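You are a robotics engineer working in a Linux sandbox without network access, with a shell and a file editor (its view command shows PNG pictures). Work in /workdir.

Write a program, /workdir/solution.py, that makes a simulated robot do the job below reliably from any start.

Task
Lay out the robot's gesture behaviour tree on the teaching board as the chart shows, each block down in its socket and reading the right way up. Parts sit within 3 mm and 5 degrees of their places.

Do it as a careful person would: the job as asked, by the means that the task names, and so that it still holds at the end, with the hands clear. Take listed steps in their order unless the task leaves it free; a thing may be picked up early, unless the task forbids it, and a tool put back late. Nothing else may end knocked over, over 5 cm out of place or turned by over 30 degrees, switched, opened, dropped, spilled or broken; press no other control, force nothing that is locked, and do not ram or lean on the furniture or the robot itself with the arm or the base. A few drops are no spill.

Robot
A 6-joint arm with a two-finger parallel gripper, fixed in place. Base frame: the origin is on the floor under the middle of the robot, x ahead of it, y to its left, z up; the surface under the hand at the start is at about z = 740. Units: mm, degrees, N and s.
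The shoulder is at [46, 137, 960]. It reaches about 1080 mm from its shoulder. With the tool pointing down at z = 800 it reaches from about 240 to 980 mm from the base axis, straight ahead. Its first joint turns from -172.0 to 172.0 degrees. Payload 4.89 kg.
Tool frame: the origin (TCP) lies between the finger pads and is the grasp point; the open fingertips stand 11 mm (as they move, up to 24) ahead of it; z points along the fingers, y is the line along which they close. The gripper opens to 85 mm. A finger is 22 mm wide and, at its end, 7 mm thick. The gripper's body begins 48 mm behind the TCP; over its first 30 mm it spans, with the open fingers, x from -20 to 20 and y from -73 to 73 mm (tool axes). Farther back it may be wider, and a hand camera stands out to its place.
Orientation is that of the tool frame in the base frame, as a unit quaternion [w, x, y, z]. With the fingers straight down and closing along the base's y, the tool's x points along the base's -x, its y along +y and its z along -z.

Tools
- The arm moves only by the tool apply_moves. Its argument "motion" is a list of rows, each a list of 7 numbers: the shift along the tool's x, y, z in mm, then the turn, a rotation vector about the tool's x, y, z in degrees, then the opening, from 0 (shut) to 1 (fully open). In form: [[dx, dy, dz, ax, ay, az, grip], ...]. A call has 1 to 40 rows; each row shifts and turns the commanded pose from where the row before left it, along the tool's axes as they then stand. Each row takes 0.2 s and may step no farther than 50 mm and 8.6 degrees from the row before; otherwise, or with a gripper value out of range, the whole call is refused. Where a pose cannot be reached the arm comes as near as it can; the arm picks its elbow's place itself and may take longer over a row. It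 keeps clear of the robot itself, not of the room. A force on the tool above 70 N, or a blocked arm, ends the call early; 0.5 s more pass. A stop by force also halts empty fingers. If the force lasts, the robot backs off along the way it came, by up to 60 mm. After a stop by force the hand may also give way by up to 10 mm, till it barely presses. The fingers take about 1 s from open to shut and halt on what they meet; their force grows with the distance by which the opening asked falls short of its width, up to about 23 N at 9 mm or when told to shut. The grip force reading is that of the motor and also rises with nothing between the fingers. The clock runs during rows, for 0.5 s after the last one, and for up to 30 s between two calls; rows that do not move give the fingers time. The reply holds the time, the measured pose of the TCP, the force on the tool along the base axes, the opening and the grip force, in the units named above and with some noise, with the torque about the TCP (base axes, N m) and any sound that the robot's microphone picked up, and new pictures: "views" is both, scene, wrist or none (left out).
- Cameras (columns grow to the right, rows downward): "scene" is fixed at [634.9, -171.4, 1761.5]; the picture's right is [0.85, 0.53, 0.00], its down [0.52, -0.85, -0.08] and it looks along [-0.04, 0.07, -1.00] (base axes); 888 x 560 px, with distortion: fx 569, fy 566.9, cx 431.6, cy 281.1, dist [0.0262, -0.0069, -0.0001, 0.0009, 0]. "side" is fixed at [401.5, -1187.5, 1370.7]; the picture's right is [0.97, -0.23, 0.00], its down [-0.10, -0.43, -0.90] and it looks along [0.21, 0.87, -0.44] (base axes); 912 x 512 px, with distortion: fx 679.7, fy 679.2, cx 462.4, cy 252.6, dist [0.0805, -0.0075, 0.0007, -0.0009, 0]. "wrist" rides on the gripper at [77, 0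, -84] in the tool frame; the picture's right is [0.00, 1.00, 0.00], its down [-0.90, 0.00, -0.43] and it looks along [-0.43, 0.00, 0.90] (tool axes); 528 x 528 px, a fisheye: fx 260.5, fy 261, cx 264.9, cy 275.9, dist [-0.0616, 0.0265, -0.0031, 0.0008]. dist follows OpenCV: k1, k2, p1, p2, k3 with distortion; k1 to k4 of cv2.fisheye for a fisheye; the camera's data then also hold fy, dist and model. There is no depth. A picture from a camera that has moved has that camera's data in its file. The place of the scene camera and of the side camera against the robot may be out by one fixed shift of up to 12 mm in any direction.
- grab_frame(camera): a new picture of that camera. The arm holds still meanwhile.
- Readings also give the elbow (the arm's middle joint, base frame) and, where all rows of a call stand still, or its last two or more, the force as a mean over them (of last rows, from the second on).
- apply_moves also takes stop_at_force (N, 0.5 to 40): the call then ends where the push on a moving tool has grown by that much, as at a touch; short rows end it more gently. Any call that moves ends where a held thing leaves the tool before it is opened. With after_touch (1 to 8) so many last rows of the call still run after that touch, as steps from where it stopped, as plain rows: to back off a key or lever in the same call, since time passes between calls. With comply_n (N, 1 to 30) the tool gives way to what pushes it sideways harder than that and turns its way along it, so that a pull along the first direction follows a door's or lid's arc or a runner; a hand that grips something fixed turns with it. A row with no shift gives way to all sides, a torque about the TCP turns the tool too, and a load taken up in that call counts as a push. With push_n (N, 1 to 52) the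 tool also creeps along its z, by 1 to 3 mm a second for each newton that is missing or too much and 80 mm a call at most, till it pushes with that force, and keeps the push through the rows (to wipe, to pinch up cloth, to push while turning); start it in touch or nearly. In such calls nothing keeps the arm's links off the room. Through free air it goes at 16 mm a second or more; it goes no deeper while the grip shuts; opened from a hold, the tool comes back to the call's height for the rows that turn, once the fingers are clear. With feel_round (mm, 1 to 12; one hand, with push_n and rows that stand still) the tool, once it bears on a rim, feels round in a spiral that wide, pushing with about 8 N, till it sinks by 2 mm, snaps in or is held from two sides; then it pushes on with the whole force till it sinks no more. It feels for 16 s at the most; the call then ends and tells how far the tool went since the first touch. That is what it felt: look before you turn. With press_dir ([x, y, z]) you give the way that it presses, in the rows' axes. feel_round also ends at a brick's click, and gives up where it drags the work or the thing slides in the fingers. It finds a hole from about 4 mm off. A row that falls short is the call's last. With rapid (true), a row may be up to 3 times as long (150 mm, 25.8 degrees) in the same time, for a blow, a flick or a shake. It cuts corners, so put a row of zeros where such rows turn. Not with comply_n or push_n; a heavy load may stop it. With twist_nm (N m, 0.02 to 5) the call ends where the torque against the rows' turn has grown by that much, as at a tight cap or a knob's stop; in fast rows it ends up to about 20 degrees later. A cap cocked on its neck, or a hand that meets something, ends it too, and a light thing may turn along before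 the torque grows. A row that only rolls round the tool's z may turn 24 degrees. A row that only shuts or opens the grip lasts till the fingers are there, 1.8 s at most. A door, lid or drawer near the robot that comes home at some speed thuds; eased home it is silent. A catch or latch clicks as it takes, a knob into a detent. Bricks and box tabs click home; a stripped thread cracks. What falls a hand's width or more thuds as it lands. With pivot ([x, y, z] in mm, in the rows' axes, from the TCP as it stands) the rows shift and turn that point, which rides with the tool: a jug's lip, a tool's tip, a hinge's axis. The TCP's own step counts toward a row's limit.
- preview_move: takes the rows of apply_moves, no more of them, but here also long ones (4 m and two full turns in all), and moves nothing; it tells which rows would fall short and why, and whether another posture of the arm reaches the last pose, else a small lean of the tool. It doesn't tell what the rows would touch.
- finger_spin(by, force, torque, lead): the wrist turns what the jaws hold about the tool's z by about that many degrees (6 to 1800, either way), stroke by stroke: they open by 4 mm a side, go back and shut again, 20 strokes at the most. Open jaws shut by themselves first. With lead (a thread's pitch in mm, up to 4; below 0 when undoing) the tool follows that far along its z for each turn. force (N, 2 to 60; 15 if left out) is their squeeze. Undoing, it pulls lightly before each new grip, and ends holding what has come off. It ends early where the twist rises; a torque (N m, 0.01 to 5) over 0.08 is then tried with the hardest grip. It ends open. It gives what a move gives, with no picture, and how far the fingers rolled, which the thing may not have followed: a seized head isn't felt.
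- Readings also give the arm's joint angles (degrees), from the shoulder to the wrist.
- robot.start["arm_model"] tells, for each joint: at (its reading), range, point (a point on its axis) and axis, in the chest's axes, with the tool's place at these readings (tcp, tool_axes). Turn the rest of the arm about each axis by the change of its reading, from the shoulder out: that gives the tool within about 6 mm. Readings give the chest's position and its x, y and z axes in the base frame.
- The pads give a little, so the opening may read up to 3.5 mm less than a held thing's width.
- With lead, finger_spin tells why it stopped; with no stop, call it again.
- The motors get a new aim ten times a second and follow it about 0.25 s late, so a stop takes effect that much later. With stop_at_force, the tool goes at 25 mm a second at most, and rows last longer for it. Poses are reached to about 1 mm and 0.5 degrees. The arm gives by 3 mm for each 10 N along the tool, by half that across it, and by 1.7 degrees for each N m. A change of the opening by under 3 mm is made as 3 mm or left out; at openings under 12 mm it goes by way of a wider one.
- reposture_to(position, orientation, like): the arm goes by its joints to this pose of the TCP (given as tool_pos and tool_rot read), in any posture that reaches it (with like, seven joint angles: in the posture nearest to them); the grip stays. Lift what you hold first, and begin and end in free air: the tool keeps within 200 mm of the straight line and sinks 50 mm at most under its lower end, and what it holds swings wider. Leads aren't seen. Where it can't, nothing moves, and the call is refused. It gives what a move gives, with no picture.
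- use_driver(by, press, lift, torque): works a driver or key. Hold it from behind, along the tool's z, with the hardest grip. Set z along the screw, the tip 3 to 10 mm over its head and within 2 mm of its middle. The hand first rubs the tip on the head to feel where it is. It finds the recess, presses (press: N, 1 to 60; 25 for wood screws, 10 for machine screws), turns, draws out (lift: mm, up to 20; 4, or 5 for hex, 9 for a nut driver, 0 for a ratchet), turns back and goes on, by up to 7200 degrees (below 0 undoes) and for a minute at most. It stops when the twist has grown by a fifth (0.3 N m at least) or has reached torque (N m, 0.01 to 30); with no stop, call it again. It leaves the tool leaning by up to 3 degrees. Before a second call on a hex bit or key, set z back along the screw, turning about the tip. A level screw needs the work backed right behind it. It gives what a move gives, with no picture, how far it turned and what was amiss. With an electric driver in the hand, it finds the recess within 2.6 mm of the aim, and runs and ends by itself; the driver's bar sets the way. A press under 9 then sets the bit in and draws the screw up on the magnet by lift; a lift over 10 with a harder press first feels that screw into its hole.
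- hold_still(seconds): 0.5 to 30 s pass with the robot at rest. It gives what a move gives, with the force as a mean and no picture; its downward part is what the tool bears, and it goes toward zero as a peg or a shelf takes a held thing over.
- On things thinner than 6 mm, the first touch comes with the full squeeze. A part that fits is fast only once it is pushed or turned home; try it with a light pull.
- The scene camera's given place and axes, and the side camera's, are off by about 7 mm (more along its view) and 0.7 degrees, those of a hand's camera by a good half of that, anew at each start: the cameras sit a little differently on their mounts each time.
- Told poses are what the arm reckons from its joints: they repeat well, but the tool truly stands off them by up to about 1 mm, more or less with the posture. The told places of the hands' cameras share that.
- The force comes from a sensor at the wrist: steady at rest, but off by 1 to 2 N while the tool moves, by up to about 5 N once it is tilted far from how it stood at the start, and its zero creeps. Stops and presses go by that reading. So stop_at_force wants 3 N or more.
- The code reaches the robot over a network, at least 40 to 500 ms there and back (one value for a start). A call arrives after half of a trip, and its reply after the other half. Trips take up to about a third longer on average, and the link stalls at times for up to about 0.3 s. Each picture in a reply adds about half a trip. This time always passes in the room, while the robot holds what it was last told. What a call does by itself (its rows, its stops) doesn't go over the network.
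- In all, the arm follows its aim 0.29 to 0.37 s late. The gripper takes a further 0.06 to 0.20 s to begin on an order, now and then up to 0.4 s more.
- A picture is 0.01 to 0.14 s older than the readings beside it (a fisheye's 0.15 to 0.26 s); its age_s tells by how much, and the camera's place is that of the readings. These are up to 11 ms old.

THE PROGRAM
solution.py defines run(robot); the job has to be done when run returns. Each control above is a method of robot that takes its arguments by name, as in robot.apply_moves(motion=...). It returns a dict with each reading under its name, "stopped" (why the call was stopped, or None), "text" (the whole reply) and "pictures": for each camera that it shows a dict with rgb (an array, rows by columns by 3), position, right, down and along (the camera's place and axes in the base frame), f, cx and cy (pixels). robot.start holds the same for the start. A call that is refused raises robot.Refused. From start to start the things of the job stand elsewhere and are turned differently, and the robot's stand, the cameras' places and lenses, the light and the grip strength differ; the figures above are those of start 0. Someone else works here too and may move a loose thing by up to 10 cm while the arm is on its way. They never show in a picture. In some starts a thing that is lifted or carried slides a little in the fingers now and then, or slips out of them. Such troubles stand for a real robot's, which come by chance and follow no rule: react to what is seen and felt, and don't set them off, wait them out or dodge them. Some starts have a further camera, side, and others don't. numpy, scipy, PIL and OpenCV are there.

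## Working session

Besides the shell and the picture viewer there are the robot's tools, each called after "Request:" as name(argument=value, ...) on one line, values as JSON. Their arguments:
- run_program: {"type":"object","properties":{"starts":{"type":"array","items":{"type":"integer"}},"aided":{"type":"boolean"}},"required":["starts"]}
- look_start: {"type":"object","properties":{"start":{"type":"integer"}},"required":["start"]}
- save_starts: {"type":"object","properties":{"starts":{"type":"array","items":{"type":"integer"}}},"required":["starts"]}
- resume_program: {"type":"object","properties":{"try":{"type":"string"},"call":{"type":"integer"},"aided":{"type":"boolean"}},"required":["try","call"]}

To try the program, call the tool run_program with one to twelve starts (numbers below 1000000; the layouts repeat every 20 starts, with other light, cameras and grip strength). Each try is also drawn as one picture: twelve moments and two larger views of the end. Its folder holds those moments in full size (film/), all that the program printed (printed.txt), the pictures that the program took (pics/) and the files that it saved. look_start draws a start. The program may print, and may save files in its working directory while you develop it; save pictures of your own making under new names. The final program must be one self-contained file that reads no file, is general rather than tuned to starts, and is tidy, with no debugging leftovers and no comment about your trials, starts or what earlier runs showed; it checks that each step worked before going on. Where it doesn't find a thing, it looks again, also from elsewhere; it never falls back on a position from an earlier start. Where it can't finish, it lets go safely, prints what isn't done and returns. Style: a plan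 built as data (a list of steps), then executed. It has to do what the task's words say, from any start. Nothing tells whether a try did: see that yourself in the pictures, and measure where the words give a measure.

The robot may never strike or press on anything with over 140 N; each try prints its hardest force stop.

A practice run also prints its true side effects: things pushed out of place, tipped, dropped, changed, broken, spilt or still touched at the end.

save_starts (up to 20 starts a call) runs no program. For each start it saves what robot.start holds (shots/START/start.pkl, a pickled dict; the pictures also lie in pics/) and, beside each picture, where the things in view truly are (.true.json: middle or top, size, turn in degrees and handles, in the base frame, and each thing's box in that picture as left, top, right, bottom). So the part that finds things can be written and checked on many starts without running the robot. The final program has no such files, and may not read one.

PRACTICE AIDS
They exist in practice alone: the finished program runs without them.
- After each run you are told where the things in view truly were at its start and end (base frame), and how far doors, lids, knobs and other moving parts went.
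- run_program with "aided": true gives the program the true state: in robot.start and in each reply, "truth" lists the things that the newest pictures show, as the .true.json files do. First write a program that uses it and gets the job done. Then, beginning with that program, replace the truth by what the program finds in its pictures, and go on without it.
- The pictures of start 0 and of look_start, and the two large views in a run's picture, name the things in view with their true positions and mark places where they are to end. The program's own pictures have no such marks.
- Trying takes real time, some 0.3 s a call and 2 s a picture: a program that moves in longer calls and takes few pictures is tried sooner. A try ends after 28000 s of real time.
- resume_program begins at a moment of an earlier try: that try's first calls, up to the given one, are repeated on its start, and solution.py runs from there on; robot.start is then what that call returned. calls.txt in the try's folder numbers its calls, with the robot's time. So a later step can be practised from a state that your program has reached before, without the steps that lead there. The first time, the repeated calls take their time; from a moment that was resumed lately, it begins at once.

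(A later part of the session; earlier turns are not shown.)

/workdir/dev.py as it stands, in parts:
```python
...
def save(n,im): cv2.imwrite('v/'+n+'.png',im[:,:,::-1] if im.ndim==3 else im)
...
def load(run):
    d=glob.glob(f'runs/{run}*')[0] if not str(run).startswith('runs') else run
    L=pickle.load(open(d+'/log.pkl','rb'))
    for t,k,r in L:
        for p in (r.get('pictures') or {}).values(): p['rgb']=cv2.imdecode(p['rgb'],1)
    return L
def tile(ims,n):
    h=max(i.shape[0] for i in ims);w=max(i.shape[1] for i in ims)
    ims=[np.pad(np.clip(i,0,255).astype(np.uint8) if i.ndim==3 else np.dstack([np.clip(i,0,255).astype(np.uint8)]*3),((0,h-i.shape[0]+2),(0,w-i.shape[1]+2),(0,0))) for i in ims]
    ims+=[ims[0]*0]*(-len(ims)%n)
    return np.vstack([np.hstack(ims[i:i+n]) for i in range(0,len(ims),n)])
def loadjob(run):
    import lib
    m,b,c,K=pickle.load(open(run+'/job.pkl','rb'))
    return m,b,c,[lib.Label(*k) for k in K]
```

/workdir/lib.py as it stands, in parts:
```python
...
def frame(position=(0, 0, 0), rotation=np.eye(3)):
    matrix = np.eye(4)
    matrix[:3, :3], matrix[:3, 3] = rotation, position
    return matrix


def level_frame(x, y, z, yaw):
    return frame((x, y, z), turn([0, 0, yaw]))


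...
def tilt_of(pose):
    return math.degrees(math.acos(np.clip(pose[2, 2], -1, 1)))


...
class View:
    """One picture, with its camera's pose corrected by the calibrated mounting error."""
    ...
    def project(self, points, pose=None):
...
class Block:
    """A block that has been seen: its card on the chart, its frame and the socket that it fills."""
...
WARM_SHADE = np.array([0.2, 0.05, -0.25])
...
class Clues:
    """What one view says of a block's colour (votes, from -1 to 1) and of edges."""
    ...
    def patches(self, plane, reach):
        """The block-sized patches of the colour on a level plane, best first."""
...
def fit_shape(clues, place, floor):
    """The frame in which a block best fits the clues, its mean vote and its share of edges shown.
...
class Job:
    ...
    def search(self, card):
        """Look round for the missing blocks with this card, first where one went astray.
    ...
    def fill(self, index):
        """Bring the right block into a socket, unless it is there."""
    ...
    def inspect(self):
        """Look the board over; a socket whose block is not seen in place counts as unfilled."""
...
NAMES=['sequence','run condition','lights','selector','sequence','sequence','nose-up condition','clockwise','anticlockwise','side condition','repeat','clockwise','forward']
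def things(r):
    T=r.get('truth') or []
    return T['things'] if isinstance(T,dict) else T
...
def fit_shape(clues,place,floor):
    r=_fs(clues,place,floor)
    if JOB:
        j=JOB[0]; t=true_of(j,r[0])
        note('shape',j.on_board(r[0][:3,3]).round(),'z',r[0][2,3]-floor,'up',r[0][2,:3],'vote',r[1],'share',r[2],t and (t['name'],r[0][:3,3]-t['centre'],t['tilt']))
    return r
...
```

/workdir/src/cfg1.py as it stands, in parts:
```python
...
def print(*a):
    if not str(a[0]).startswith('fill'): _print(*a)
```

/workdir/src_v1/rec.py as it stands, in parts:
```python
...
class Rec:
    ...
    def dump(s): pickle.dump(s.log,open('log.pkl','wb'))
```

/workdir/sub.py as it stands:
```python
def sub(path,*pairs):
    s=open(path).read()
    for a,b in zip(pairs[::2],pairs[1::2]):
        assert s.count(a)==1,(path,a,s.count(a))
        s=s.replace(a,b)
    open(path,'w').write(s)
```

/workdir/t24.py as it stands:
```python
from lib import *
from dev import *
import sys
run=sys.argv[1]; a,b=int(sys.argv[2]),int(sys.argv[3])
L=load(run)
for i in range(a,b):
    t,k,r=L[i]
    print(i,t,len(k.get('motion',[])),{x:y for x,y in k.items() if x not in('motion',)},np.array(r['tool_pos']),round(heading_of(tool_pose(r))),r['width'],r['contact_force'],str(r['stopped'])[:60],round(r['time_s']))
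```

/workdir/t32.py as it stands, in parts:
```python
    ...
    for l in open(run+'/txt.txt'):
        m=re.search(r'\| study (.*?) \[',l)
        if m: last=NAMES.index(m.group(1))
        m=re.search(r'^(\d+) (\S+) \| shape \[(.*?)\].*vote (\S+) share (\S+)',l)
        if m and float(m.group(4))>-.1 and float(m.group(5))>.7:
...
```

Request:
run_program(starts=[24,25,26,27], aided=true)

```text
start 24: the program ran to its end; ended at 2171 s after 748 calls; force stops 0; side effects: none; picture: runs/011_start24/film.png
truly, at the start (base frame, mm): teaching board middle [583.0, -150.0, 749.0], turned -91.0 degrees; sequence block middle [513.0, 100.0, 753.0], turned -89.0 degrees; run condition block middle [568.0, 100.0, 753.0], turned -88.0 degrees; lights block middle [623.0, 100.0, 753.0], turned -87.0 degrees; selector block middle [514.0, -489.0, 753.0], turned -87.0 degrees; sequence block middle [623.0, 172.0, 753.0], turned -95.0 degrees; sequence block middle [678.0, 100.0, 753.0], turned -90.0 degrees; nose-up condition block middle [569.0, -489.0, 753.0], turned -89.0 degrees; clockwise block middle [624.0, -490.0, 753.0], turned -94.0 degrees; anticlockwise block middle [569.0, -417.0, 753.0], turned -89.0 degrees; side condition block middle [514.0, -417.0, 753.0], turned -92.0 degrees; repeat block middle [568.0, 172.0, 753.0], turned -94.0 degrees; clockwise block middle [678.0, 172.0, 753.0], turned -85.0 degrees; forward block middle [624.0, -418.0, 753.0], turned -93.0 degrees; tree chart middle [837.0, -147.0, 873.0], turned -91.0 degrees; stop block middle [679.0, -418.0, 753.0], turned -94.0 degrees
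truly, at the end (base frame, mm): teaching board middle [577.0, -188.0, 749.0], turned -88.0 degrees; sequence block middle [665.0, -145.0, 763.0], turned -88.0 degrees; run condition block middle [328.0, -186.0, 760.0], turned 135.0 degrees; lights block middle [619.0, -117.0, 763.0], turned -89.0 degrees; selector block middle [623.0, -207.0, 763.0], turned -88.0 degrees; sequence block middle [580.0, -278.0, 763.0], turned -88.0 degrees; sequence block middle [574.0, -108.0, 763.0], turned -88.0 degrees; nose-up condition block middle [527.0, -45.0, 763.0], turned -88.0 degrees; clockwise block middle [490.0, -271.0, 763.0], turned -88.0 degrees; anticlockwise block middle [531.0, -174.0, 763.0], turned -87.0 degrees; side condition block middle [533.0, -245.0, 763.0], turned -88.0 degrees; repeat block middle [364.0, -141.0, 760.0], turned 133.0 degrees; clockwise block middle [529.0, -110.0, 763.0], turned -89.0 degrees; forward block middle [491.0, -336.0, 763.0], turned -88.0 degrees; block tray middle [597.0, -458.0, 746.0], turned -88.0 degrees; stop block middle [679.0, -419.0, 753.0], turned -92.0 degrees
Not done: sockets [2, 11] lack their blocks.
TRUTH [(1, ([328.0, -186.0, 760.0], 90, 135.0)), (10, ([364.0, -141.0, 760.0], 90, 133.0))] cpu 387

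start 25: the program ran to its end; ended at 1969 s after 763 calls; force stops 0; side effects: none; picture: runs/011_start25/film.png
truly, at the start (base frame, mm): teaching board middle [587.0, -147.0, 749.0], turned -88.0 degrees; sequence block middle [513.0, 100.0, 753.0], turned -89.0 degrees; run condition block middle [568.0, 100.0, 753.0], turned -88.0 degrees; lights block middle [623.0, 100.0, 753.0], turned -87.0 degrees; selector block middle [513.0, -492.0, 753.0], turned -87.0 degrees; sequence block middle [623.0, 172.0, 753.0], turned -95.0 degrees; sequence block middle [678.0, 100.0, 753.0], turned -90.0 degrees; nose-up condition block middle [568.0, -492.0, 753.0], turned -89.0 degrees; clockwise block middle [623.0, -492.0, 753.0], turned -94.0 degrees; anticlockwise block middle [568.0, -420.0, 753.0], turned -89.0 degrees; side condition block middle [513.0, -420.0, 753.0], turned -92.0 degrees; repeat block middle [568.0, 172.0, 753.0], turned -94.0 degrees; clockwise block middle [678.0, 172.0, 753.0], turned -86.0 degrees; forward block middle [623.0, -420.0, 753.0], turned -93.0 degrees; node tray middle [595.0, 136.0, 746.0], turned -90.0 degrees; white jack plug middle [482.0, 261.0, 746.0], turned -90.0 degrees
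truly, at the end (base frame, mm): teaching board middle [587.0, -147.0, 749.0], turned -88.0 degrees; sequence block middle [584.0, -66.0, 763.0], turned -88.0 degrees; run condition block middle [626.0, -5.0, 763.0], turned -88.0 degrees; lights block middle [629.0, -75.0, 763.0], turned -88.0 degrees; selector block middle [633.0, -165.0, 763.0], turned -88.0 degrees; sequence block middle [590.0, -236.0, 763.0], turned -88.0 degrees; sequence block middle [676.0, -104.0, 763.0], turned -88.0 degrees; nose-up condition block middle [537.0, -3.0, 763.0], turned -88.0 degrees; clockwise block middle [500.0, -230.0, 763.0], turned -88.0 degrees; anticlockwise block middle [541.0, -134.0, 763.0], turned -88.0 degrees; side condition block middle [544.0, -203.0, 763.0], turned -88.0 degrees; repeat block middle [540.0, -100.0, 773.0], turned 2.0 degrees; clockwise block middle [539.0, -68.0, 763.0], turned -88.0 degrees; forward block middle [502.0, -295.0, 763.0], turned -88.0 degrees; node tray middle [591.0, 138.0, 746.0], turned -90.0 degrees; tree chart middle [860.0, -127.0, 873.0], turned -94.0 degrees
Not done: sockets [11] lack their blocks.
TRUTH [(10, ([540.0, -100.0, 773.0], 41, 2.0))] cpu 200

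start 26: the program ran to its end; ended at 1861 s after 733 calls; force stops 0; side effects: none; picture: runs/011_start26/film.png
truly, at the start (base frame, mm): teaching board middle [615.0, -64.0, 749.0], turned -94.0 degrees; sequence block middle [563.0, 200.0, 753.0], turned -89.0 degrees; run condition block middle [618.0, 200.0, 753.0], turned -88.0 degrees; lights block middle [673.0, 200.0, 753.0], turned -87.0 degrees; selector block middle [563.0, -392.0, 753.0], turned -87.0 degrees; sequence block middle [673.0, 272.0, 753.0], turned -95.0 degrees; sequence block middle [728.0, 200.0, 753.0], turned -90.0 degrees; nose-up condition block middle [618.0, -392.0, 753.0], turned -89.0 degrees; clockwise block middle [673.0, -392.0, 753.0], turned -93.0 degrees; anticlockwise block middle [618.0, -320.0, 753.0], turned -89.0 degrees; side condition block middle [563.0, -320.0, 753.0], turned -92.0 degrees; repeat block middle [618.0, 272.0, 753.0], turned -94.0 degrees; clockwise block middle [728.0, 272.0, 753.0], turned -85.0 degrees; forward block middle [673.0, -320.0, 753.0], turned -93.0 degrees; block tray middle [645.0, -356.0, 746.0], turned -90.0 degrees; stop block middle [728.0, -320.0, 753.0], turned -94.0 degrees
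truly, at the end (base frame, mm): teaching board middle [614.0, -65.0, 749.0], turned -94.0 degrees; sequence block middle [707.0, -30.0, 763.0], turned -94.0 degrees; run condition block middle [669.0, 72.0, 763.0], turned -95.0 degrees; lights block middle [664.0, 2.0, 763.0], turned -94.0 degrees; selector block middle [658.0, -87.0, 763.0], turned -94.0 degrees; sequence block middle [641.0, 20.0, 775.0], turned -94.0 degrees; sequence block middle [619.0, 15.0, 763.0], turned -94.0 degrees; nose-up condition block middle [579.0, 83.0, 763.0], turned -94.0 degrees; clockwise block middle [575.0, 18.0, 763.0], turned -94.0 degrees; anticlockwise block middle [571.0, -47.0, 763.0], turned -94.0 degrees; side condition block middle [565.0, -116.0, 763.0], turned -94.0 degrees; repeat block middle [561.0, -181.0, 763.0], turned -94.0 degrees; clockwise block middle [519.0, -138.0, 763.0], turned -94.0 degrees; forward block middle [515.0, -203.0, 763.0], turned -94.0 degrees; node tray middle [645.0, 236.0, 746.0], turned -90.0 degrees; block tray middle [641.0, -362.0, 746.0], turned -90.0 degrees
Not done: sockets [6] lack their blocks.
TRUTH [(5, ([707.0, -30.0, 763.0], 0, -94.0))] cpu 249

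start 27: the program ran to its end; ended at 4434 s after 1420 calls; force stops 0; side effects: none; picture: runs/011_start27/film.png
truly, at the start (base frame, mm): teaching board middle [658.0, -116.0, 749.0], turned -92.0 degrees; sequence block middle [551.0, 150.0, 753.0], turned -89.0 degrees; run condition block middle [606.0, 150.0, 753.0], turned -88.0 degrees; lights block middle [661.0, 150.0, 753.0], turned -87.0 degrees; selector block middle [563.0, -442.0, 753.0], turned -87.0 degrees; sequence block middle [661.0, 222.0, 753.0], turned -95.0 degrees; sequence block middle [716.0, 150.0, 753.0], turned -90.0 degrees; nose-up condition block middle [618.0, -442.0, 753.0], turned -89.0 degrees; clockwise block middle [673.0, -442.0, 753.0], turned -93.0 degrees; anticlockwise block middle [618.0, -370.0, 753.0], turned -89.0 degrees; side condition block middle [563.0, -370.0, 753.0], turned -92.0 degrees; repeat block middle [606.0, 222.0, 753.0], turned -94.0 degrees; clockwise block middle [716.0, 222.0, 753.0], turned -86.0 degrees; forward block middle [673.0, -370.0, 753.0], turned -93.0 degrees; node tray middle [633.0, 186.0, 746.0], turned -90.0 degrees
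truly, at the end (base frame, mm): teaching board middle [653.0, -118.0, 749.0], turned -92.0 degrees; sequence block middle [744.0, -80.0, 763.0], turned -92.0 degrees; run condition block middle [384.0, -164.0, 760.0], turned 45.0 degrees; lights block middle [700.0, -49.0, 763.0], turned -92.0 degrees; selector block middle [698.0, -139.0, 763.0], turned -92.0 degrees; sequence block middle [655.0, -38.0, 763.0], turned -92.0 degrees; sequence block middle [650.0, -207.0, 763.0], turned -92.0 degrees; nose-up condition block middle [612.0, 29.0, 763.0], turned -92.0 degrees; clockwise block middle [610.0, -37.0, 763.0], turned -92.0 degrees; anticlockwise block middle [608.0, -102.0, 763.0], turned -92.0 degrees; side condition block middle [606.0, -171.0, 763.0], turned -91.0 degrees; repeat block middle [604.0, -237.0, 763.0], turned -92.0 degrees; clockwise block middle [560.0, -195.0, 763.0], turned -92.0 degrees; forward block middle [406.0, -142.0, 749.0], turned 45.0 degrees; tree chart middle [906.0, -112.0, 873.0], turned -90.0 degrees; stop block middle [728.0, -370.0, 753.0], turned -94.0 degrees
Not done: sockets [2, 13] lack their blocks.
TRUTH [(1, ([384.0, -164.0, 760.0], 90, 45.0)), (12, ([406.0, -142.0, 749.0], 180, 45.0))] cpu 752
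```

```bash
cd /workdir; f(){ grep -E "^[0-9]+ ($2)[/ ]" runs/011_start$1/txt.txt | grep -v -E "\| (board|grip|down)" | sed -e 's/array//g' -e 's/\([0-9]\.[0-9][0-9]\)[0-9]*/\1/g' | awk '{k=$1" "$4$5$6; if(k!=p)print; p=k}' | cut -c1-190 | head -$3; }; echo 24; f 24 "fill1" 40; echo; f 24 fill10 20; grep -E "board \[" runs/011_start24/txt.txt | awk '{print}' | grep -E "\[ ?-?[1-9]" | head; grep -n "board was" runs/011_start24/txt.txt | head -3
```

```text
24
70 fill1/examine | err [-0.61  0.12  0.88] yaw 0.03 tilt 0.0 0 None 
77 fill1/insert1/aim1 | DROP [(([-227.,   -4.,   -2.]), 156, 132.0)]
77 fill1/insert1/aim1 | TROUBLE dropped on purpose
84 fill1/search/study | shape [-228.   -4.] z 16.78 up [-0.07  0.32  0.94] vote 0.35 share 0.94 ('run condition block', ([-0.03,  0.54 , -0.21]), 156)
98 fill1/search/study | shape [   5. -219.] z 11.68 up [ 0.07  0.08 -0.99] vote 0.29 share 0.89 None
111 fill1/search/study | shape [   7. -222.] z 14.41 up [-0.1  -0.99  0.04] vote 0.25 share 0.89 ('run condition block', ([ 0.21, -0.31  ,  2.41]), 90)
114 fill1/turn_over/pick | TROUBLE the fingers shut to 0 mm, not 40
121 fill1/search/study | shape [ -77. -176.] z 15.05 up [-0.1  -0.99  0.01] vote 0.23 share 0.88 ('run condition block', ([-0.69, -0.72,  3.05]), 90)
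134 fill1/search/study | shape [   5. -220.] z 20.8 up [-1.   -0.04  0.04] vote 0.02 share 0.89 ('run condition block', ([-0.25,  0.53,  0.80]), 90)
150 fill1 | TROUBLE no block with this label is to be seen
156 fill1/search/study | shape [   6. -221.] z 21.2 up [-1.   -0.06 -0.05] vote 0.02 share 0.87 ('run condition block', ([-0.78,  0.33,  1.20]), 90)
172 fill1 | TROUBLE no block with this label is to be seen
178 fill1/search/study | shape [   5. -220.] z 21.7 up [1.   0.06 0.03] vote 0.07 share 0.88 ('run condition block', ([0.26, 0.87, 1.70]), 90)
194 fill1 | TROUBLE no block with this label is to be seen
195 fill1 | TROUBLE no block with this label is to be seen
196 fill1 | TROUBLE no block with this label is to be seen
197 fill1 | TROUBLE no block with this label is to be seen
731 fill1 | TROUBLE no block with this label is to be seen
732 fill1 | TROUBLE no block with this label is to be seen
733 fill1 | TROUBLE no block with this label is to be seen
734 fill1 | TROUBLE no block with this label is to be seen
735 fill1 | TROUBLE no block with this label is to be seen
736 fill1 | TROUBLE no block with this label is to be seen
737 fill1 | TROUBLE no block with this label is to be seen
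738 fill1 | TROUBLE no block with this label is to be seen

568 fill10/examine | err [-0.21  0.58  0.29] yaw 0.76 tilt 0.0 0 None 
575 fill10/insert10/aim10 | DROP [(([ 60., -12.,   7.]), 90, 107.0)]
575 fill10/insert10/aim10 | TROUBLE dropped on purpose
582 fill10/search/study | shape [ 60. -12.] z 26.97 up [ 0.02 -1.   -0.01] vote 0.56 share 0.95 ('repeat block', ([-0.07, -0.31,  0.97]), 90)
595 fill10/search/study | shape [   3. -218.] z 21.18 up [ 1.   -0.06 -0.03] vote 0.04 share 0.89 ('repeat block', ([-0.41 ,  0.95 ,  1.18]), 90)
611 fill10 | TROUBLE no block with this label is to be seen
617 fill10/search/study | shape [   3. -218.] z 21.26 up [-1.    0.05 -0.02] vote 0.04 share 0.88 ('repeat block', ([-0.46,  1.27,  1.26]), 90)
633 fill10 | TROUBLE no block with this label is to be seen
639 fill10/search/study | shape [   3. -218.] z 20.68 up [-1.   -0.05  0.01] vote 0.08 share 0.89 ('repeat block', ([0.06, 0.98, 0.68]), 90)
655 fill10 | TROUBLE no block with this label is to be seen
656 fill10 | TROUBLE no block with this label is to be seen
657 fill10 | TROUBLE no block with this label is to be seen
658 fill10 | TROUBLE no block with this label is to be seen
659 fill10 | TROUBLE no block with this label is to be seen
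739 fill10 | TROUBLE no block with this label is to be seen
740 fill10 | TROUBLE no block with this label is to be seen
741 fill10 | TROUBLE no block with this label is to be seen
742 fill10 | TROUBLE no block with this label is to be seen
743 fill10 | TROUBLE no block with this label is to be seen
744 fill10 | TROUBLE no block with this label is to be seen
682 fill11/insert11/aim11 | board [ 1.23 -0.49  0.01] -0.95 0.19 58
175:684 fill11/insert11/aim11 | TROUBLE the board was not where it had been
176:684 fill11/insert11 | TROUBLE the board was not where it had been
177:684 fill11 | TROUBLE the board was not where it had been
```

```bash
cd /workdir && cat > lg.sh <<'E'
grep -E "^[0-9]+ ($2)[/ ]" runs/$1/txt.txt | grep -v -E "\| (board|grip|down)|no block with" | sed -e 's/array//g' -e 's/\([0-9]\.[0-9][0-9]\)[0-9]*/\1/g' -e 's/  */ /g' -e 's/fill[0-9]*\///' | awk '{k=$1" "$4$5$6; if(k!=p)print; p=k}' | cut -c1-170 | head -$3
E
chmod +x lg.sh; echo 25; ./lg.sh 011_start25 fill10 14; echo 26;  ./lg.sh 011_start26 "fill5|fill4" 22; echo 27; ./lg.sh 011_start27 "fill1" 12;  ./lg.sh 011_start27 "fill12" 22; python t24.py runs/011_start24 676 690
```

```text
25
497 examine | err [-0.17 1.01 -0.31] yaw 0.59 tilt 0.0 0 None 
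506 insert10/aim10 | DROP [(([-48., -45., 15.]), 41, 2.0)]
506 insert10/aim10 | TROUBLE dropped on purpose
515 examine | TROUBLE the block is no longer where it was
523 examine | TROUBLE the block is no longer where it was
531 examine | TROUBLE the block is no longer where it was
539 examine | TROUBLE the block is no longer where it was
547 examine | TROUBLE the block is no longer where it was
555 examine | TROUBLE the block is no longer where it was
563 examine | TROUBLE the block is no longer where it was
705 examine | TROUBLE the block is no longer where it was
713 examine | TROUBLE the block is no longer where it was
721 examine | TROUBLE the block is no longer where it was
729 examine | TROUBLE the block is no longer where it was
26
239 examine | err [-0.28 0.14 0.31] yaw 0.31 tilt 0.0 0 None 
246 insert4/aim4 | DROP [(([-199., 57., -2.]), 21, -61.0)]
246 insert4/aim4 | TROUBLE dropped on purpose
251 examine | err [ 0.1 -0.01 -0.06] yaw 0.06 tilt 19.76 21 None 
255 fill4 | TROUBLE the block has to be set down and gripped anew
263 examine | err [ 0.31 -0.26 -0.81] yaw 0.47 tilt 0.0 0 None 
274 examine | err [-0.11 -0.26 -0.54] yaw 0.23 tilt 0.0 0 4 [0.45 0.18 0.09]
276 examine | err [-0.17 0.19 -0.64] yaw -0.25 tilt 0.0 0 None 
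283 insert5/aim5 | DROP [(([-86., 21., 17.]), 43, -94.0)]
283 insert5/aim5 | TROUBLE dropped on purpose
294 examine | TROUBLE the two pictures of the block do not agree
304 examine | TROUBLE the two pictures of the block do not agree
314 examine | TROUBLE the two pictures of the block do not agree
324 examine | TROUBLE the two pictures of the block do not agree
334 examine | TROUBLE the two pictures of the block do not agree
344 examine | TROUBLE the two pictures of the block do not agree
354 examine | TROUBLE the two pictures of the block do not agree
663 examine | TROUBLE the two pictures of the block do not agree
672 examine | TROUBLE the block is no longer where it was
682 examine | TROUBLE the two pictures of the block do not agree
692 examine | TROUBLE the two pictures of the block do not agree
701 examine | TROUBLE the block is no longer where it was
27
107 examine | err [-0.56 -0.81 0.07] yaw -0.25 tilt 0.0 0 None 
114 insert1/aim1 | DROP [(([-201., 29., -4.]), 160, 86.0)]
114 insert1/aim1 | TROUBLE dropped on purpose
121 search/study | shape [-201. 29.] z 13.53 up [-0.21 0.04 -0.98] vote 0.55 share 0.92 ('run condition block', ([-0.00, 0.04, -1.84]), 160)
156 search/study | shape [ 12. -226.] z 21.42 up [ 1. -0.02 -0.04] vote 0.0 share 0.88 ('run condition block', ([-0.44, -0.73, 1.03]), 90)
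178 search/study | shape [ 12. -226.] z 20.94 up [-1. 0.03 -0.06] vote -0.03 share 0.87 ('run condition block', ([-0.48, -1.16, 0.56]), 90)
788 examine | err [-0.18 -0.48 -0.5 ] yaw -0.11 tilt 0.0 0 None 
795 insert12/aim12 | DROP [(([191., -35., 1.]), 90, -84.0)]
795 insert12/aim12 | TROUBLE dropped on purpose
802 search/study | shape [190. -32.] z 21.65 up [0.68 0.08 0.73] vote 0.4 share 0.65 ('forward block', ([3.01, 1.04 , 1.27]), 90)
813 search/study | shape [ 58. -45.] z 22.56 up [ 0.61 -0.06 0.79] vote -0.39 share 0.89 ('side condition block', ([ 0.49, -3.37, -0.82]), 0)
828 search/study | shape [191. -38.] z 15.89 up [-0.31 -0.04 0.95] vote 0.39 share 0.7 ('forward block', ([-3.12, -0.15, -4.49]), 90)
844 search/study | shape [190. -32.] z 21.44 up [0.69 0.09 0.72] vote 0.37 share 0.66 ('forward block', ([3.01, 0.39, 1.05]), 90)
865 search/study | shape [186. 95.] z 24.88 up [ 0.83 -0.55 0.05] vote -0.4 share 0.43 ('stop block', ([14.46 , 63.22, 11.50]), 0)
890 search/study | shape [190. -31.] z 21.51 up [ 0.68 -0.1 -0.73] vote 0.41 share 0.65 ('forward block', ([3.67, 0.96, 1.13]), 90)
911 search/study | shape [186. 90.] z 23.39 up [ 0.68 0.73 -0.04] vote -0.36 share 0.47 ('stop block', ([ 9.06, 63.04 , 10.00]), 0)
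920 search/study | shape [191. -38.] z 17.57 up [0.4 0.11 0.91] vote 0.33 share 0.71 ('forward block', ([-3.07 , -0.26, -2.81]), 90)
923 turn_over/pick | TROUBLE the fingers shut to 18 mm, not 24
938 search/study | shape [ 2. -216.] z 20.96 up [ 1. 0.08 -0.01] vote 0.52 share 0.82 ('forward block', ([ 0.14, -0.26, 0.57]), 90)
951 search/study | shape [ 13. -227.] z 15.3 up [ 0.13 -0.99 0. ] vote 0.4 share 0.86 ('forward block', ([0.19, 0.07, 2.91]), 90)
953 turn_over/pick | TROUBLE a finger met something on the way down
963 search/study | shape [ 13. -227.] z 14.27 up [0.11 0.99 0.02] vote 0.34 share 0.82 ('forward block', ([-0.37, -0.55, 1.88]), 90)
976 search/study | shape [ 3. -219.] z 20.72 up [ 1. 0.03 -0.04] vote 0.52 share 0.87 ('forward block', ([-1.10, -0.69, 0.34]), 90)
989 search/study | shape [ 14. -228.] z 12.88 up [-0.18 0.04 0.98] vote 0.28 share 0.81 ('forward block', ([-0.77, -0.40, 3.49 ]), 180)
1002 search/study | shape [ 17. -232.] z 22.47 up [ 0.88 0.02 -0.48] vote 0.42 share 0.95 ('forward block', ([-0.54, 0.04, 1.08]), 120)
1019 search/study | shape [ 10. -224.] z 12.2 up [0.13 0.02 0.99] vote 0.29 share 0.82 ('forward block', ([-0.33, -0.46, 2.81]), 180)
1032 search/study | shape [ 17. -231.] z 22.16 up [ 0.86 0.01 -0.51] vote 0.37 share 0.95 ('forward block', ([-0.09, -0.16, 0.77]), 121)
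1050 search/study | shape [ 10. -224.] z 11.74 up [-0.12 0. -0.99] vote 0.33 share 0.83 ('forward block', ([ 0.19, -0.79, 2.35]), 180)
676 fill11/examine 7 {'views': 'wrist'} [ 548.7 -437.1  824.7] -68 12.0 [-0.1, 1.0, -0.6] None 2032
677 fill11/pick 3 {'views': 'none'} [ 548.8 -437.   824.6] -68 56.4 [-0.3, 0.8, -1.4] None 2034
678 fill11/pick 13 {'views': 'none', 'stop_at_force': 5.0} [ 548.1 -437.6  772.3] -67 56.4 [-0.9, 0.5, -0.7] None 2038
679 fill11/pick 2 {'views': 'wrist'} [ 548.1 -437.5  772.5] -67 40.0 [-0.7, 0.3, -0.9] None 2039
680 fill11/pick 5 {'views': 'none'} [ 548.3 -437.4  812.5] -67 40.0 [0.1, 0.8, -1.4] None 2041
681 fill11/insert11/aim11 12 {'views': 'wrist'} [ 493.2 -227.5  812. ] -1 40.0 [-0.3, 0.0, -1.3] None 2044
682 fill11/insert11/aim11/find_board 13 {'views': 'wrist'} [620.1 -98.3 999.5] 0 40.0 [-0.6, -0.1, -1.0] None 2048
683 fill11/insert11/aim11/find_board 8 {'views': 'wrist'} [ 606.4 -189.2  929.1] 0 40.0 [-0.4, 1.0, -0.6] None 2051
684 free_hand 8 {'views': 'none'} [ 605.8 -189.5  812.8] 0 40.0 [0.2, 1.1, -0.6] None 2054
685 free_hand/park/set_down 11 {'views': 'none'} [ 361.4 -195.1  812.8] 2 40.0 [0.3, 0.5, -1.3] None 2057
686 free_hand/park/set_down 19 {'views': 'none', 'stop_at_force': 5.0} [ 361.5 -196.4  770.9] 2 40.0 [-0.6, 1.0, -0.1] stopped in row 17: the force on the tool changed by as much  2061
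687 free_hand/park/set_down/release 2 {'views': 'none'} [ 361.4 -196.4  771. ] 2 51.6 [-1.0, 1.3, -0.4] None 2062
688 free_hand/park/set_down/release 5 {'views': 'none'} [ 361.2 -195.8  824.8] 2 51.6 [-0.3, 0.6, -0.9] None 2064
689 free_hand/release 2 {'views': 'none'} [ 361.3 -195.8  824.7] 2 51.6 [-0.7, 0.8, -1.0] None 2065
```

```bash
cd /workdir && cat > t33.py <<'E'
from lib import *
from dev import *
import re
S=[]
for run in sorted(glob.glob('runs/011*')+glob.glob('runs/009*')+glob.glob('runs/010*')):
    L=load(run); mount,board,chart,K=loadjob(run); last=None; seen=[]
    for l in open(run+'/txt.txt'):
        m=re.search(r'\| study (.*?) \[',l)
        if m: last=NAMES.index(m.group(1))
        m=re.search(r'^(\d+) (\S+) \| shape \[(.*?)\].*vote (\S+) share (\S+)',l)
        if m:
            n=int(m.group(2)[4:].split('/')[0]) if m.group(2).startswith('fill') else last
            i=int(m.group(1))
            if not all(L[j][2].get('pictures') for j in range(i-4,i)): continue
            V=[View(L[j][2],mount=mount) for j in range(i-4,i)]
            for v in V: v.lens={a:b for a,b in v.lens.items() if a!='rgb'}; v.rgb=v.rgb.astype(np.uint8)
            TT={(t['name'],tuple(t['centre'])):t for j in range(i-4,i) for t in things(L[j][2])}.values()
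            p=V[0].eye*[1,1,0]+[*board[:2,1]*17,board[2,3]+1]
            T=[t for t in TT if t['name']==NAMES[n]+' block' and t['tilt']>5 and np.linalg.norm((t['centre']-p)[:2])<45]
            key=(n,tuple((p[:2]/10).round()),T[0]['tilt'] if T else None)
            if key in seen: continue
            seen.append(key)
            S.append(dict(run=run,i=i,n=n,V=V,K=K,board=board,TT=list(TT),T=T[0] if T else None,p=p,vote=float(m.group(4)),share=float(m.group(5))))
pickle.dump(S,open('studies.pkl','wb')); print(len(S),sum(s['T'] is not None for s in S))
ims=[]
for s in [s for s in S if s['T'] and s['vote']<.24][:7]:
    print(s['run'],s['i'],NAMES[s['n']],s['vote'],s['share'],np.median(s['K'][s['n']].rgb,(0,1)))
    for v in s['V']:
        v.rgb=v.rgb.astype(np.float32); c=Clues(v,s['K'][s['n']],[])
        o=v.project(np.array(s['T']['centre'])).astype(int).clip(40,487)-40
        ims+=[cv2.resize(x[o[1]:o[1]+80,o[0]:o[0]+80],None,fx=2,fy=2) for x in (v.rgb,128+127*c.votes)]
save('a',tile(ims,8))
E
python t33.py
```

```text
133 79
runs/011_start24 121 run condition 0.23 0.88 [153.17  39.1   33.1 ]
runs/011_start24 134 run condition 0.02 0.89 [153.17  39.1   33.1 ]
runs/011_start24 595 repeat 0.04 0.89 [ 44.87 109.04 104.89]
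runs/011_start26 76 run condition 0.21 0.86 [131.7   31.78  25.02]
runs/011_start26 89 run condition 0.18 0.85 [131.7   31.78  25.02]
runs/011_start26 102 run condition 0.23 0.86 [131.7   31.78  25.02]
runs/011_start27 156 run condition 0.0 0.88 [145.35  34.7   25.03]
```

View /workdir/v/a.png

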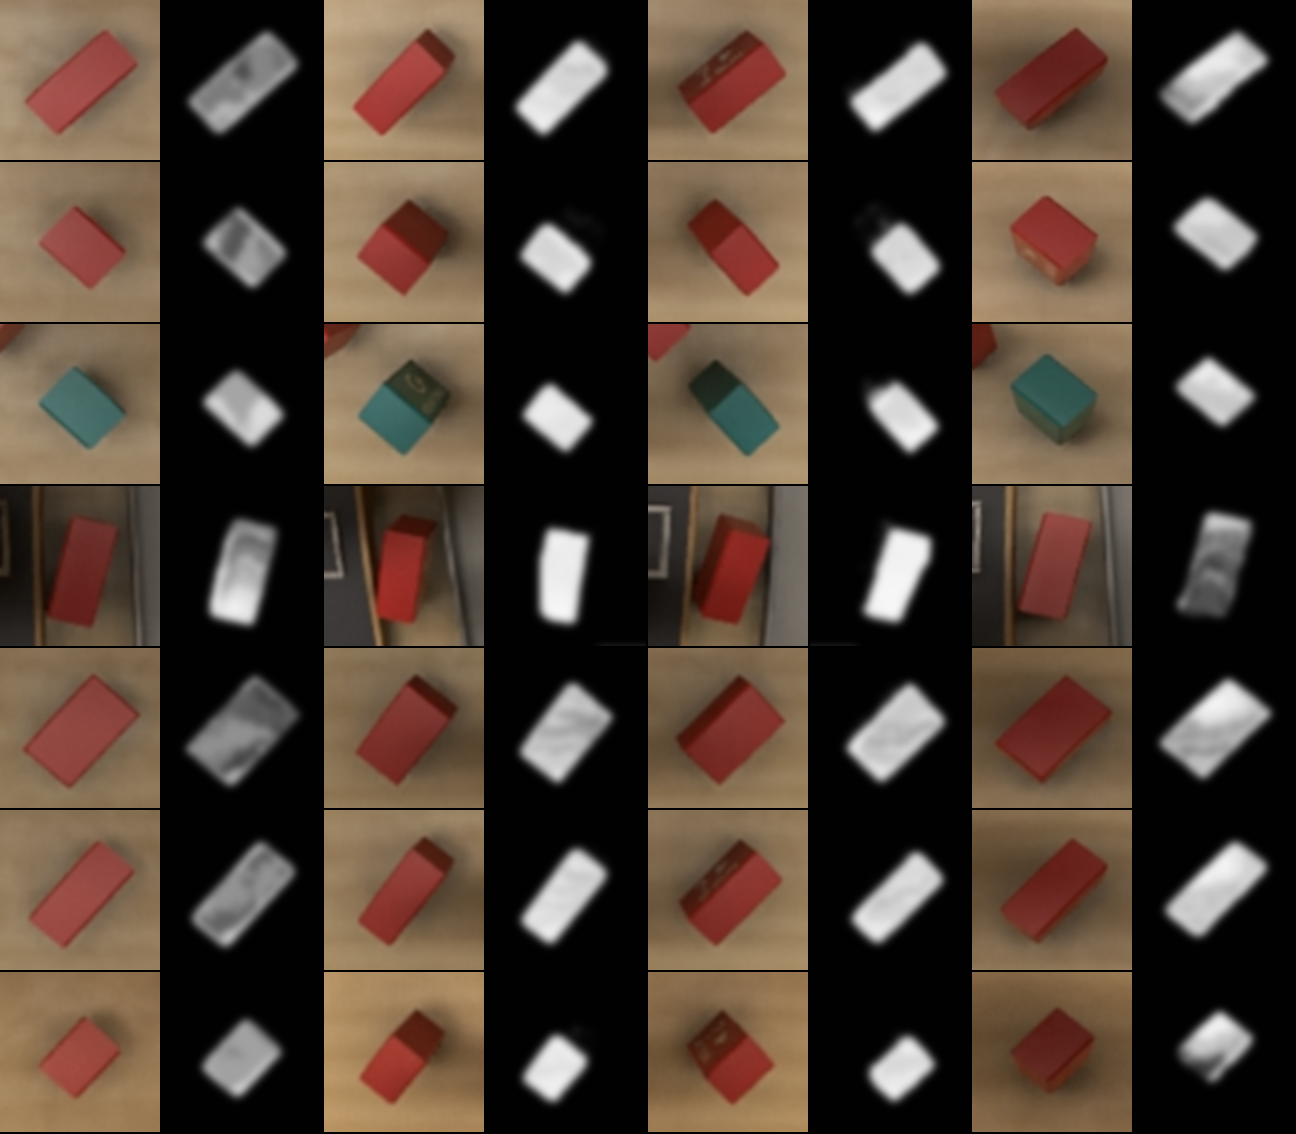

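```bash
cd /workdir && cat > t34.py <<'E'
import os; os.environ['OMP_NUM_THREADS']='1'; os.environ['OPENBLAS_NUM_THREADS']='1'
import lib,sys
from lib import *
from dev import *
from multiprocessing import Pool
cv2.setNumThreads(1)
S=pickle.load(open('studies.pkl','rb'))
def lc(card):
    chance = np.random.default_rng(0)
    light, warmth, haze = chance.uniform((-1.8, 0, 0), (0.6, 1, 1), (30000, 3)).T[..., None]
    shade = np.clip(-light, 0, 1)
    paint = np.log(np.median(card.rgb, (0, 1)) + 2) + card.tint * chance.uniform(-0.1, 0.3, light.shape)
    rgb = np.exp(paint + light + warmth * shade * WARM_SHADE)
    glare = np.where(light > -0.5, 110 * haze ** 2.5, 18 * haze)
    rgb += glare * np.exp(card.white + 2.5 * shade * warmth**.5 * WARM_SHADE)
    return np.minimum(rgb * chance.normal(1, 0.025, rgb.shape), 255)
if sys.argv[1]=='new': lib.likely_colours=lc
def one(s):
    card=s['K'][s['n']]; table=s['board'][2,3]-19
    for v in s['V']: v.rgb=v.rgb.astype(np.float32)
    ign=[Block(s['K'][NAMES.index(t['name'][:-6])],level_frame(*t['centre'],t['yaw'])) for t in s['TT'] if t['name'][:-6] in NAMES and t['tilt']<3]
    C=[Clues(v,card,ign) for v in s['V']]
    p=C[0].patches(frame(s['p']),40)
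    if not p: return (s['run'][5:],s['i'],NAMES[s['n']],bool(s['T']),-1,0,99,99,0)
    pose,g,e=fit_shape(C,p[0],table)
    near=min([np.linalg.norm(b.pose[:3,3]-pose[:3,3]) for b in ign]+[99])
    T=s['T']; d=np.linalg.norm(pose[:3,3]-T['centre']) if T else 0
    dt=abs(min(tilt_of(pose),180-tilt_of(pose))-min(T['tilt'],180-T['tilt'])) if T else 0
    return (s['run'][5:],s['i'],NAMES[s['n']],bool(T),round(g,2),round(e,2),round(d,1),round(dt),round(near))
with Pool(os.cpu_count()) as P: R=P.map(one,S)
pos=sorted([r for r in R if r[3]],key=lambda r:r[4]); neg=sorted([r for r in R if not r[3] and r[5]>.55 and r[8]>12],key=lambda r:-r[4])
print(*pos[:6],'low share',*sorted(pos,key=lambda r:r[5])[:4],'bad pose',*[r for r in pos if r[6]>4 or r[7]>15],'neg',*neg[:6],sep='\n')
E
nproc; time python t34.py old; python t34.py new
```

```text
2
('011_start27', 156, 'run condition', True, np.float64(0.0), np.float64(0.87), np.float64(1.0), 3, 99)
('011_start24', 134, 'run condition', True, np.float64(0.03), np.float64(0.89), np.float64(0.8), 3, 99)
('011_start24', 595, 'repeat', True, np.float64(0.05), np.float64(0.88), np.float64(1.5), 0, 99)
('011_start27', 359, 'sequence', True, np.float64(0.07), np.float64(0.82), np.float64(1.6), 7, 99)
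('011_start27', 393, 'sequence', True, np.float64(0.1), np.float64(0.85), np.float64(1.0), 3, 99)
('011_start27', 415, 'sequence', True, np.float64(0.11), np.float64(0.83), np.float64(2.0), 7, 99)
low share
('011_start27', 802, 'forward', True, np.float64(0.4), np.float64(0.64), np.float64(3.3), 49, 71)
('011_start24', 493, 'anticlockwise', True, np.float64(0.8), np.float64(0.7), np.float64(2.5), 6, 99)
('011_start27', 828, 'forward', True, np.float64(0.37), np.float64(0.71), np.float64(4.6), 68, 72)
('011_start24', 458, 'anticlockwise', True, np.float64(0.74), np.float64(0.73), np.float64(1.4), 4, 99)
bad pose
('011_start27', 828, 'forward', True, np.float64(0.37), np.float64(0.71), np.float64(4.6), 68, 72)
('011_start27', 802, 'forward', True, np.float64(0.4), np.float64(0.64), np.float64(3.3), 49, 71)
('011_start27', 234, 'lights', True, np.float64(0.63), np.float64(0.76), np.float64(3.9), 17, 99)
neg
('009_start18', 52, 'lights', False, np.float64(0.77), np.float64(0.83), 0, 0, 99)
('009_start18', 113, 'forward', False, np.float64(0.47), np.float64(0.84), 0, 0, 99)
('010_start3', 150, 'lights', False, np.float64(0.37), np.float64(0.57), 0, 0, 93)
('010_start3', 138, 'lights', False, np.float64(0.36), np.float64(0.6), 0, 0, 91)
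('009_start0', 107, 'forward', False, np.float64(0.33), np.float64(0.87), 0, 0, 99)
('011_start24', 98, 'run condition', False, np.float64(0.3), np.float64(0.9), 0, 0, 99)
('011_start24', 111, 'run condition', True, -1, 0, 99, 99, 0)
('011_start24', 121, 'run condition', True, -1, 0, 99, 99, 0)
('011_start24', 134, 'run condition', True, -1, 0, 99, 99, 0)
('011_start25', 85, 'run condition', True, -1, 0, 99, 99, 0)
('011_start25', 176, 'selector', True, -1, 0, 99, 99, 0)
('011_start25', 189, 'selector', True, -1, 0, 99, 99, 0)
low share
('011_start24', 111, 'run condition', True, -1, 0, 99, 99, 0)
('011_start24', 121, 'run condition', True, -1, 0, 99, 99, 0)
('011_start24', 134, 'run condition', True, -1, 0, 99, 99, 0)
('011_start25', 85, 'run condition', True, -1, 0, 99, 99, 0)
bad pose
('011_start24', 111, 'run condition', True, -1, 0, 99, 99, 0)
('011_start24', 121, 'run condition', True, -1, 0, 99, 99, 0)
('011_start24', 134, 'run condition', True, -1, 0, 99, 99, 0)
('011_start25', 85, 'run condition', True, -1, 0, 99, 99, 0)
('011_start25', 176, 'selector', True, -1, 0, 99, 99, 0)
('011_start25', 189, 'selector', True, -1, 0, 99, 99, 0)
('011_start25', 649, 'forward', True, -1, 0, 99, 99, 0)
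('011_start25', 662, 'forward', True, -1, 0, 99, 99, 0)
('011_start26', 89, 'run condition', True, -1, 0, 99, 99, 0)
('011_start26', 102, 'run condition', True, -1, 0, 99, 99, 0)
('011_start27', 156, 'run condition', True, -1, 0, 99, 99, 0)
('011_start27', 673, 'side condition', True, -1, 0, 99, 99, 0)
('011_start27', 686, 'side condition', True, -1, 0, 99, 99, 0)
('011_start27', 938, 'forward', True, -1, 0, 99, 99, 0)
('011_start27', 951, 'forward', True, -1, 0, 99, 99, 0)
('011_start27', 963, 'forward', True, -1, 0, 99, 99, 0)
('011_start27', 989, 'forward', True, -1, 0, 99, 99, 0)
('011_start27', 1019, 'forward', True, -1, 0, 99, 99, 0)
('011_start27', 1118, 'forward', True, -1, 0, 99, 99, 0)
('011_start27', 1240, 'forward', True, -1, 0, 99, 99, 0)
('011_start27', 1252, 'forward', True, -1, 0, 99, 99, 0)
('011_start27', 802, 'forward', True, np.float64(0.2), np.float64(0.64), np.float64(4.1), 44, 71)
('011_start27', 828, 'forward', True, np.float64(0.23), np.float64(0.7), np.float64(6.6), 78, 72)
('011_start27', 221, 'lights', True, np.float64(0.61), np.float64(0.48), np.float64(10.7), 21, 96)
neg
('009_start18', 52, 'lights', False, np.float64(0.74), np.float64(0.82), 0, 0, 99)
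('010_start3', 138, 'lights', False, np.float64(0.42), np.float64(0.58), 0, 0, 91)
('010_start3', 150, 'lights', False, np.float64(0.41), np.float64(0.59), 0, 0, 99)
('010_start19', 171, 'lights', False, np.float64(0.05), np.float64(0.92), 0, 0, 89)
('010_start3', 191, 'clockwise', False, np.float64(-0.13), np.float64(0.59), 0, 0, 99)
('010_start3', 195, 'clockwise', False, np.float64(-0.16), np.float64(0.56), 0, 0, 99)
real	1m4.032s
user	1m59.201s
sys	0m3.331s
```

```bash
cd /workdir && cat > e4.py <<'E'
from sub import sub
sub('t34.py',"if sys.argv[1]=='new': lib.likely_colours=lc","""if sys.argv[1]=='new': lib.likely_colours=lc
import inspect
exec(inspect.getsource(Clues).replace('0.5 * colour_density',sys.argv[2]+' * colour_density'),lib.__dict__); Clues=lib.Clues
for s in S:
    if (s['run'][5:],s['i']) in [('009_start18',52),('009_start18',113),('009_start0',107),('011_start24',98)]: s['n']=None
S=[s for s in S if s['n'] is not None]""",
"p=C[0].patches(frame(s['p']),40)","p=[q for c in C for q in c.patches(frame(s['p']),40)]; n0=len(C[0].patches(frame(s['p']),40))",
"round(g,2),round(e,2),round(d,1),round(dt),round(near))","round(float(g),2),round(float(e),2),round(float(d),1),round(dt),round(near),n0)",
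"print(*pos[:6]","print(sum(r[-1]==0 for r in pos),'first-view misses',*pos[:3]")
E
python e4.py; python t34.py old 0.25; python t34.py new 0.2
```

```text
0
first-view misses
('011_start27', 156, 'run condition', True, 0.08, 0.87, 2.0, 2, 99, 1)
('011_start24', 595, 'repeat', True, 0.1, 0.84, 2.1, 4, 99, 1)
('011_start24', 134, 'run condition', True, 0.11, 0.87, 1.5, 3, 99, 1)
low share
('011_start27', 802, 'forward', True, 0.47, 0.66, 5.0, 69, 72, 1)
('011_start24', 493, 'anticlockwise', True, 0.84, 0.69, 2.8, 7, 99, 2)
('011_start27', 828, 'forward', True, 0.5, 0.7, 5.1, 69, 71, 2)
('011_start24', 458, 'anticlockwise', True, 0.8, 0.71, 1.8, 3, 99, 1)
bad pose
('011_start27', 802, 'forward', True, 0.47, 0.66, 5.0, 69, 72, 1)
('011_start27', 828, 'forward', True, 0.5, 0.7, 5.1, 69, 71, 2)
neg
('011_start27', 1088, 'forward', False, 0.55, 0.83, 0.0, 0, 99, 1)
('010_start3', 134, 'lights', False, 0.52, 0.56, 0.0, 0, 99, 4)
('010_start3', 138, 'lights', False, 0.5, 0.56, 0.0, 0, 90, 2)
('010_start3', 150, 'lights', False, 0.43, 0.59, 0.0, 0, 99, 2)
('010_start19', 164, 'lights', False, 0.33, 0.61, 0.0, 0, 34, 2)
('010_start19', 171, 'lights', False, 0.33, 0.93, 0.0, 0, 89, 1)
16
first-view misses
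('011_start27', 673, 'side condition', True, -0.03, 0.79, 2.5, 8, 99, 0)
('011_start26', 89, 'run condition', True, 0.08, 0.89, 1.7, 5, 99, 0)
('011_start27', 989, 'forward', True, 0.08, 0.81, 3.4, 9, 99, 1)
low share
('011_start27', 221, 'lights', True, 0.65, 0.53, 35.3, 1, 89, 2)
('009_start0', 34, 'lights', True, 0.84, 0.58, 3.7, 58, 99, 1)
('009_start18', 67, 'lights', True, 0.85, 0.58, 2.9, 77, 99, 1)
('011_start26', 188, 'lights', True, 0.79, 0.6, 4.1, 59, 99, 1)
bad pose
('011_start27', 802, 'forward', True, 0.35, 0.64, 3.6, 46, 71, 1)
('011_start27', 828, 'forward', True, 0.37, 0.69, 6.6, 76, 72, 1)
('011_start27', 221, 'lights', True, 0.65, 0.53, 35.3, 1, 89, 2)
('011_start26', 188, 'lights', True, 0.79, 0.6, 4.1, 59, 99, 1)
('009_start0', 34, 'lights', True, 0.84, 0.58, 3.7, 58, 99, 1)
('011_start27', 247, 'lights', True, 0.84, 0.66, 2.3, 73, 99, 2)
('009_start18', 67, 'lights', True, 0.85, 0.58, 2.9, 77, 99, 1)
neg
('010_start3', 138, 'lights', False, 0.63, 0.57, 0.0, 0, 86, 1)
('010_start19', 171, 'lights', False, 0.33, 0.92, 0.0, 0, 90, 2)
('011_start27', 1088, 'forward', False, 0.16, 0.84, 0.0, 0, 99, 0)
('010_start3', 191, 'clockwise', False, -0.1, 0.59, 0.0, 0, 99, 1)
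('010_start3', 195, 'clockwise', False, -0.13, 0.56, 0.0, 0, 99, 1)
('010_start19', 207, 'clockwise', False, -0.17, 0.59, 0.0, 0, 99, 1)
```

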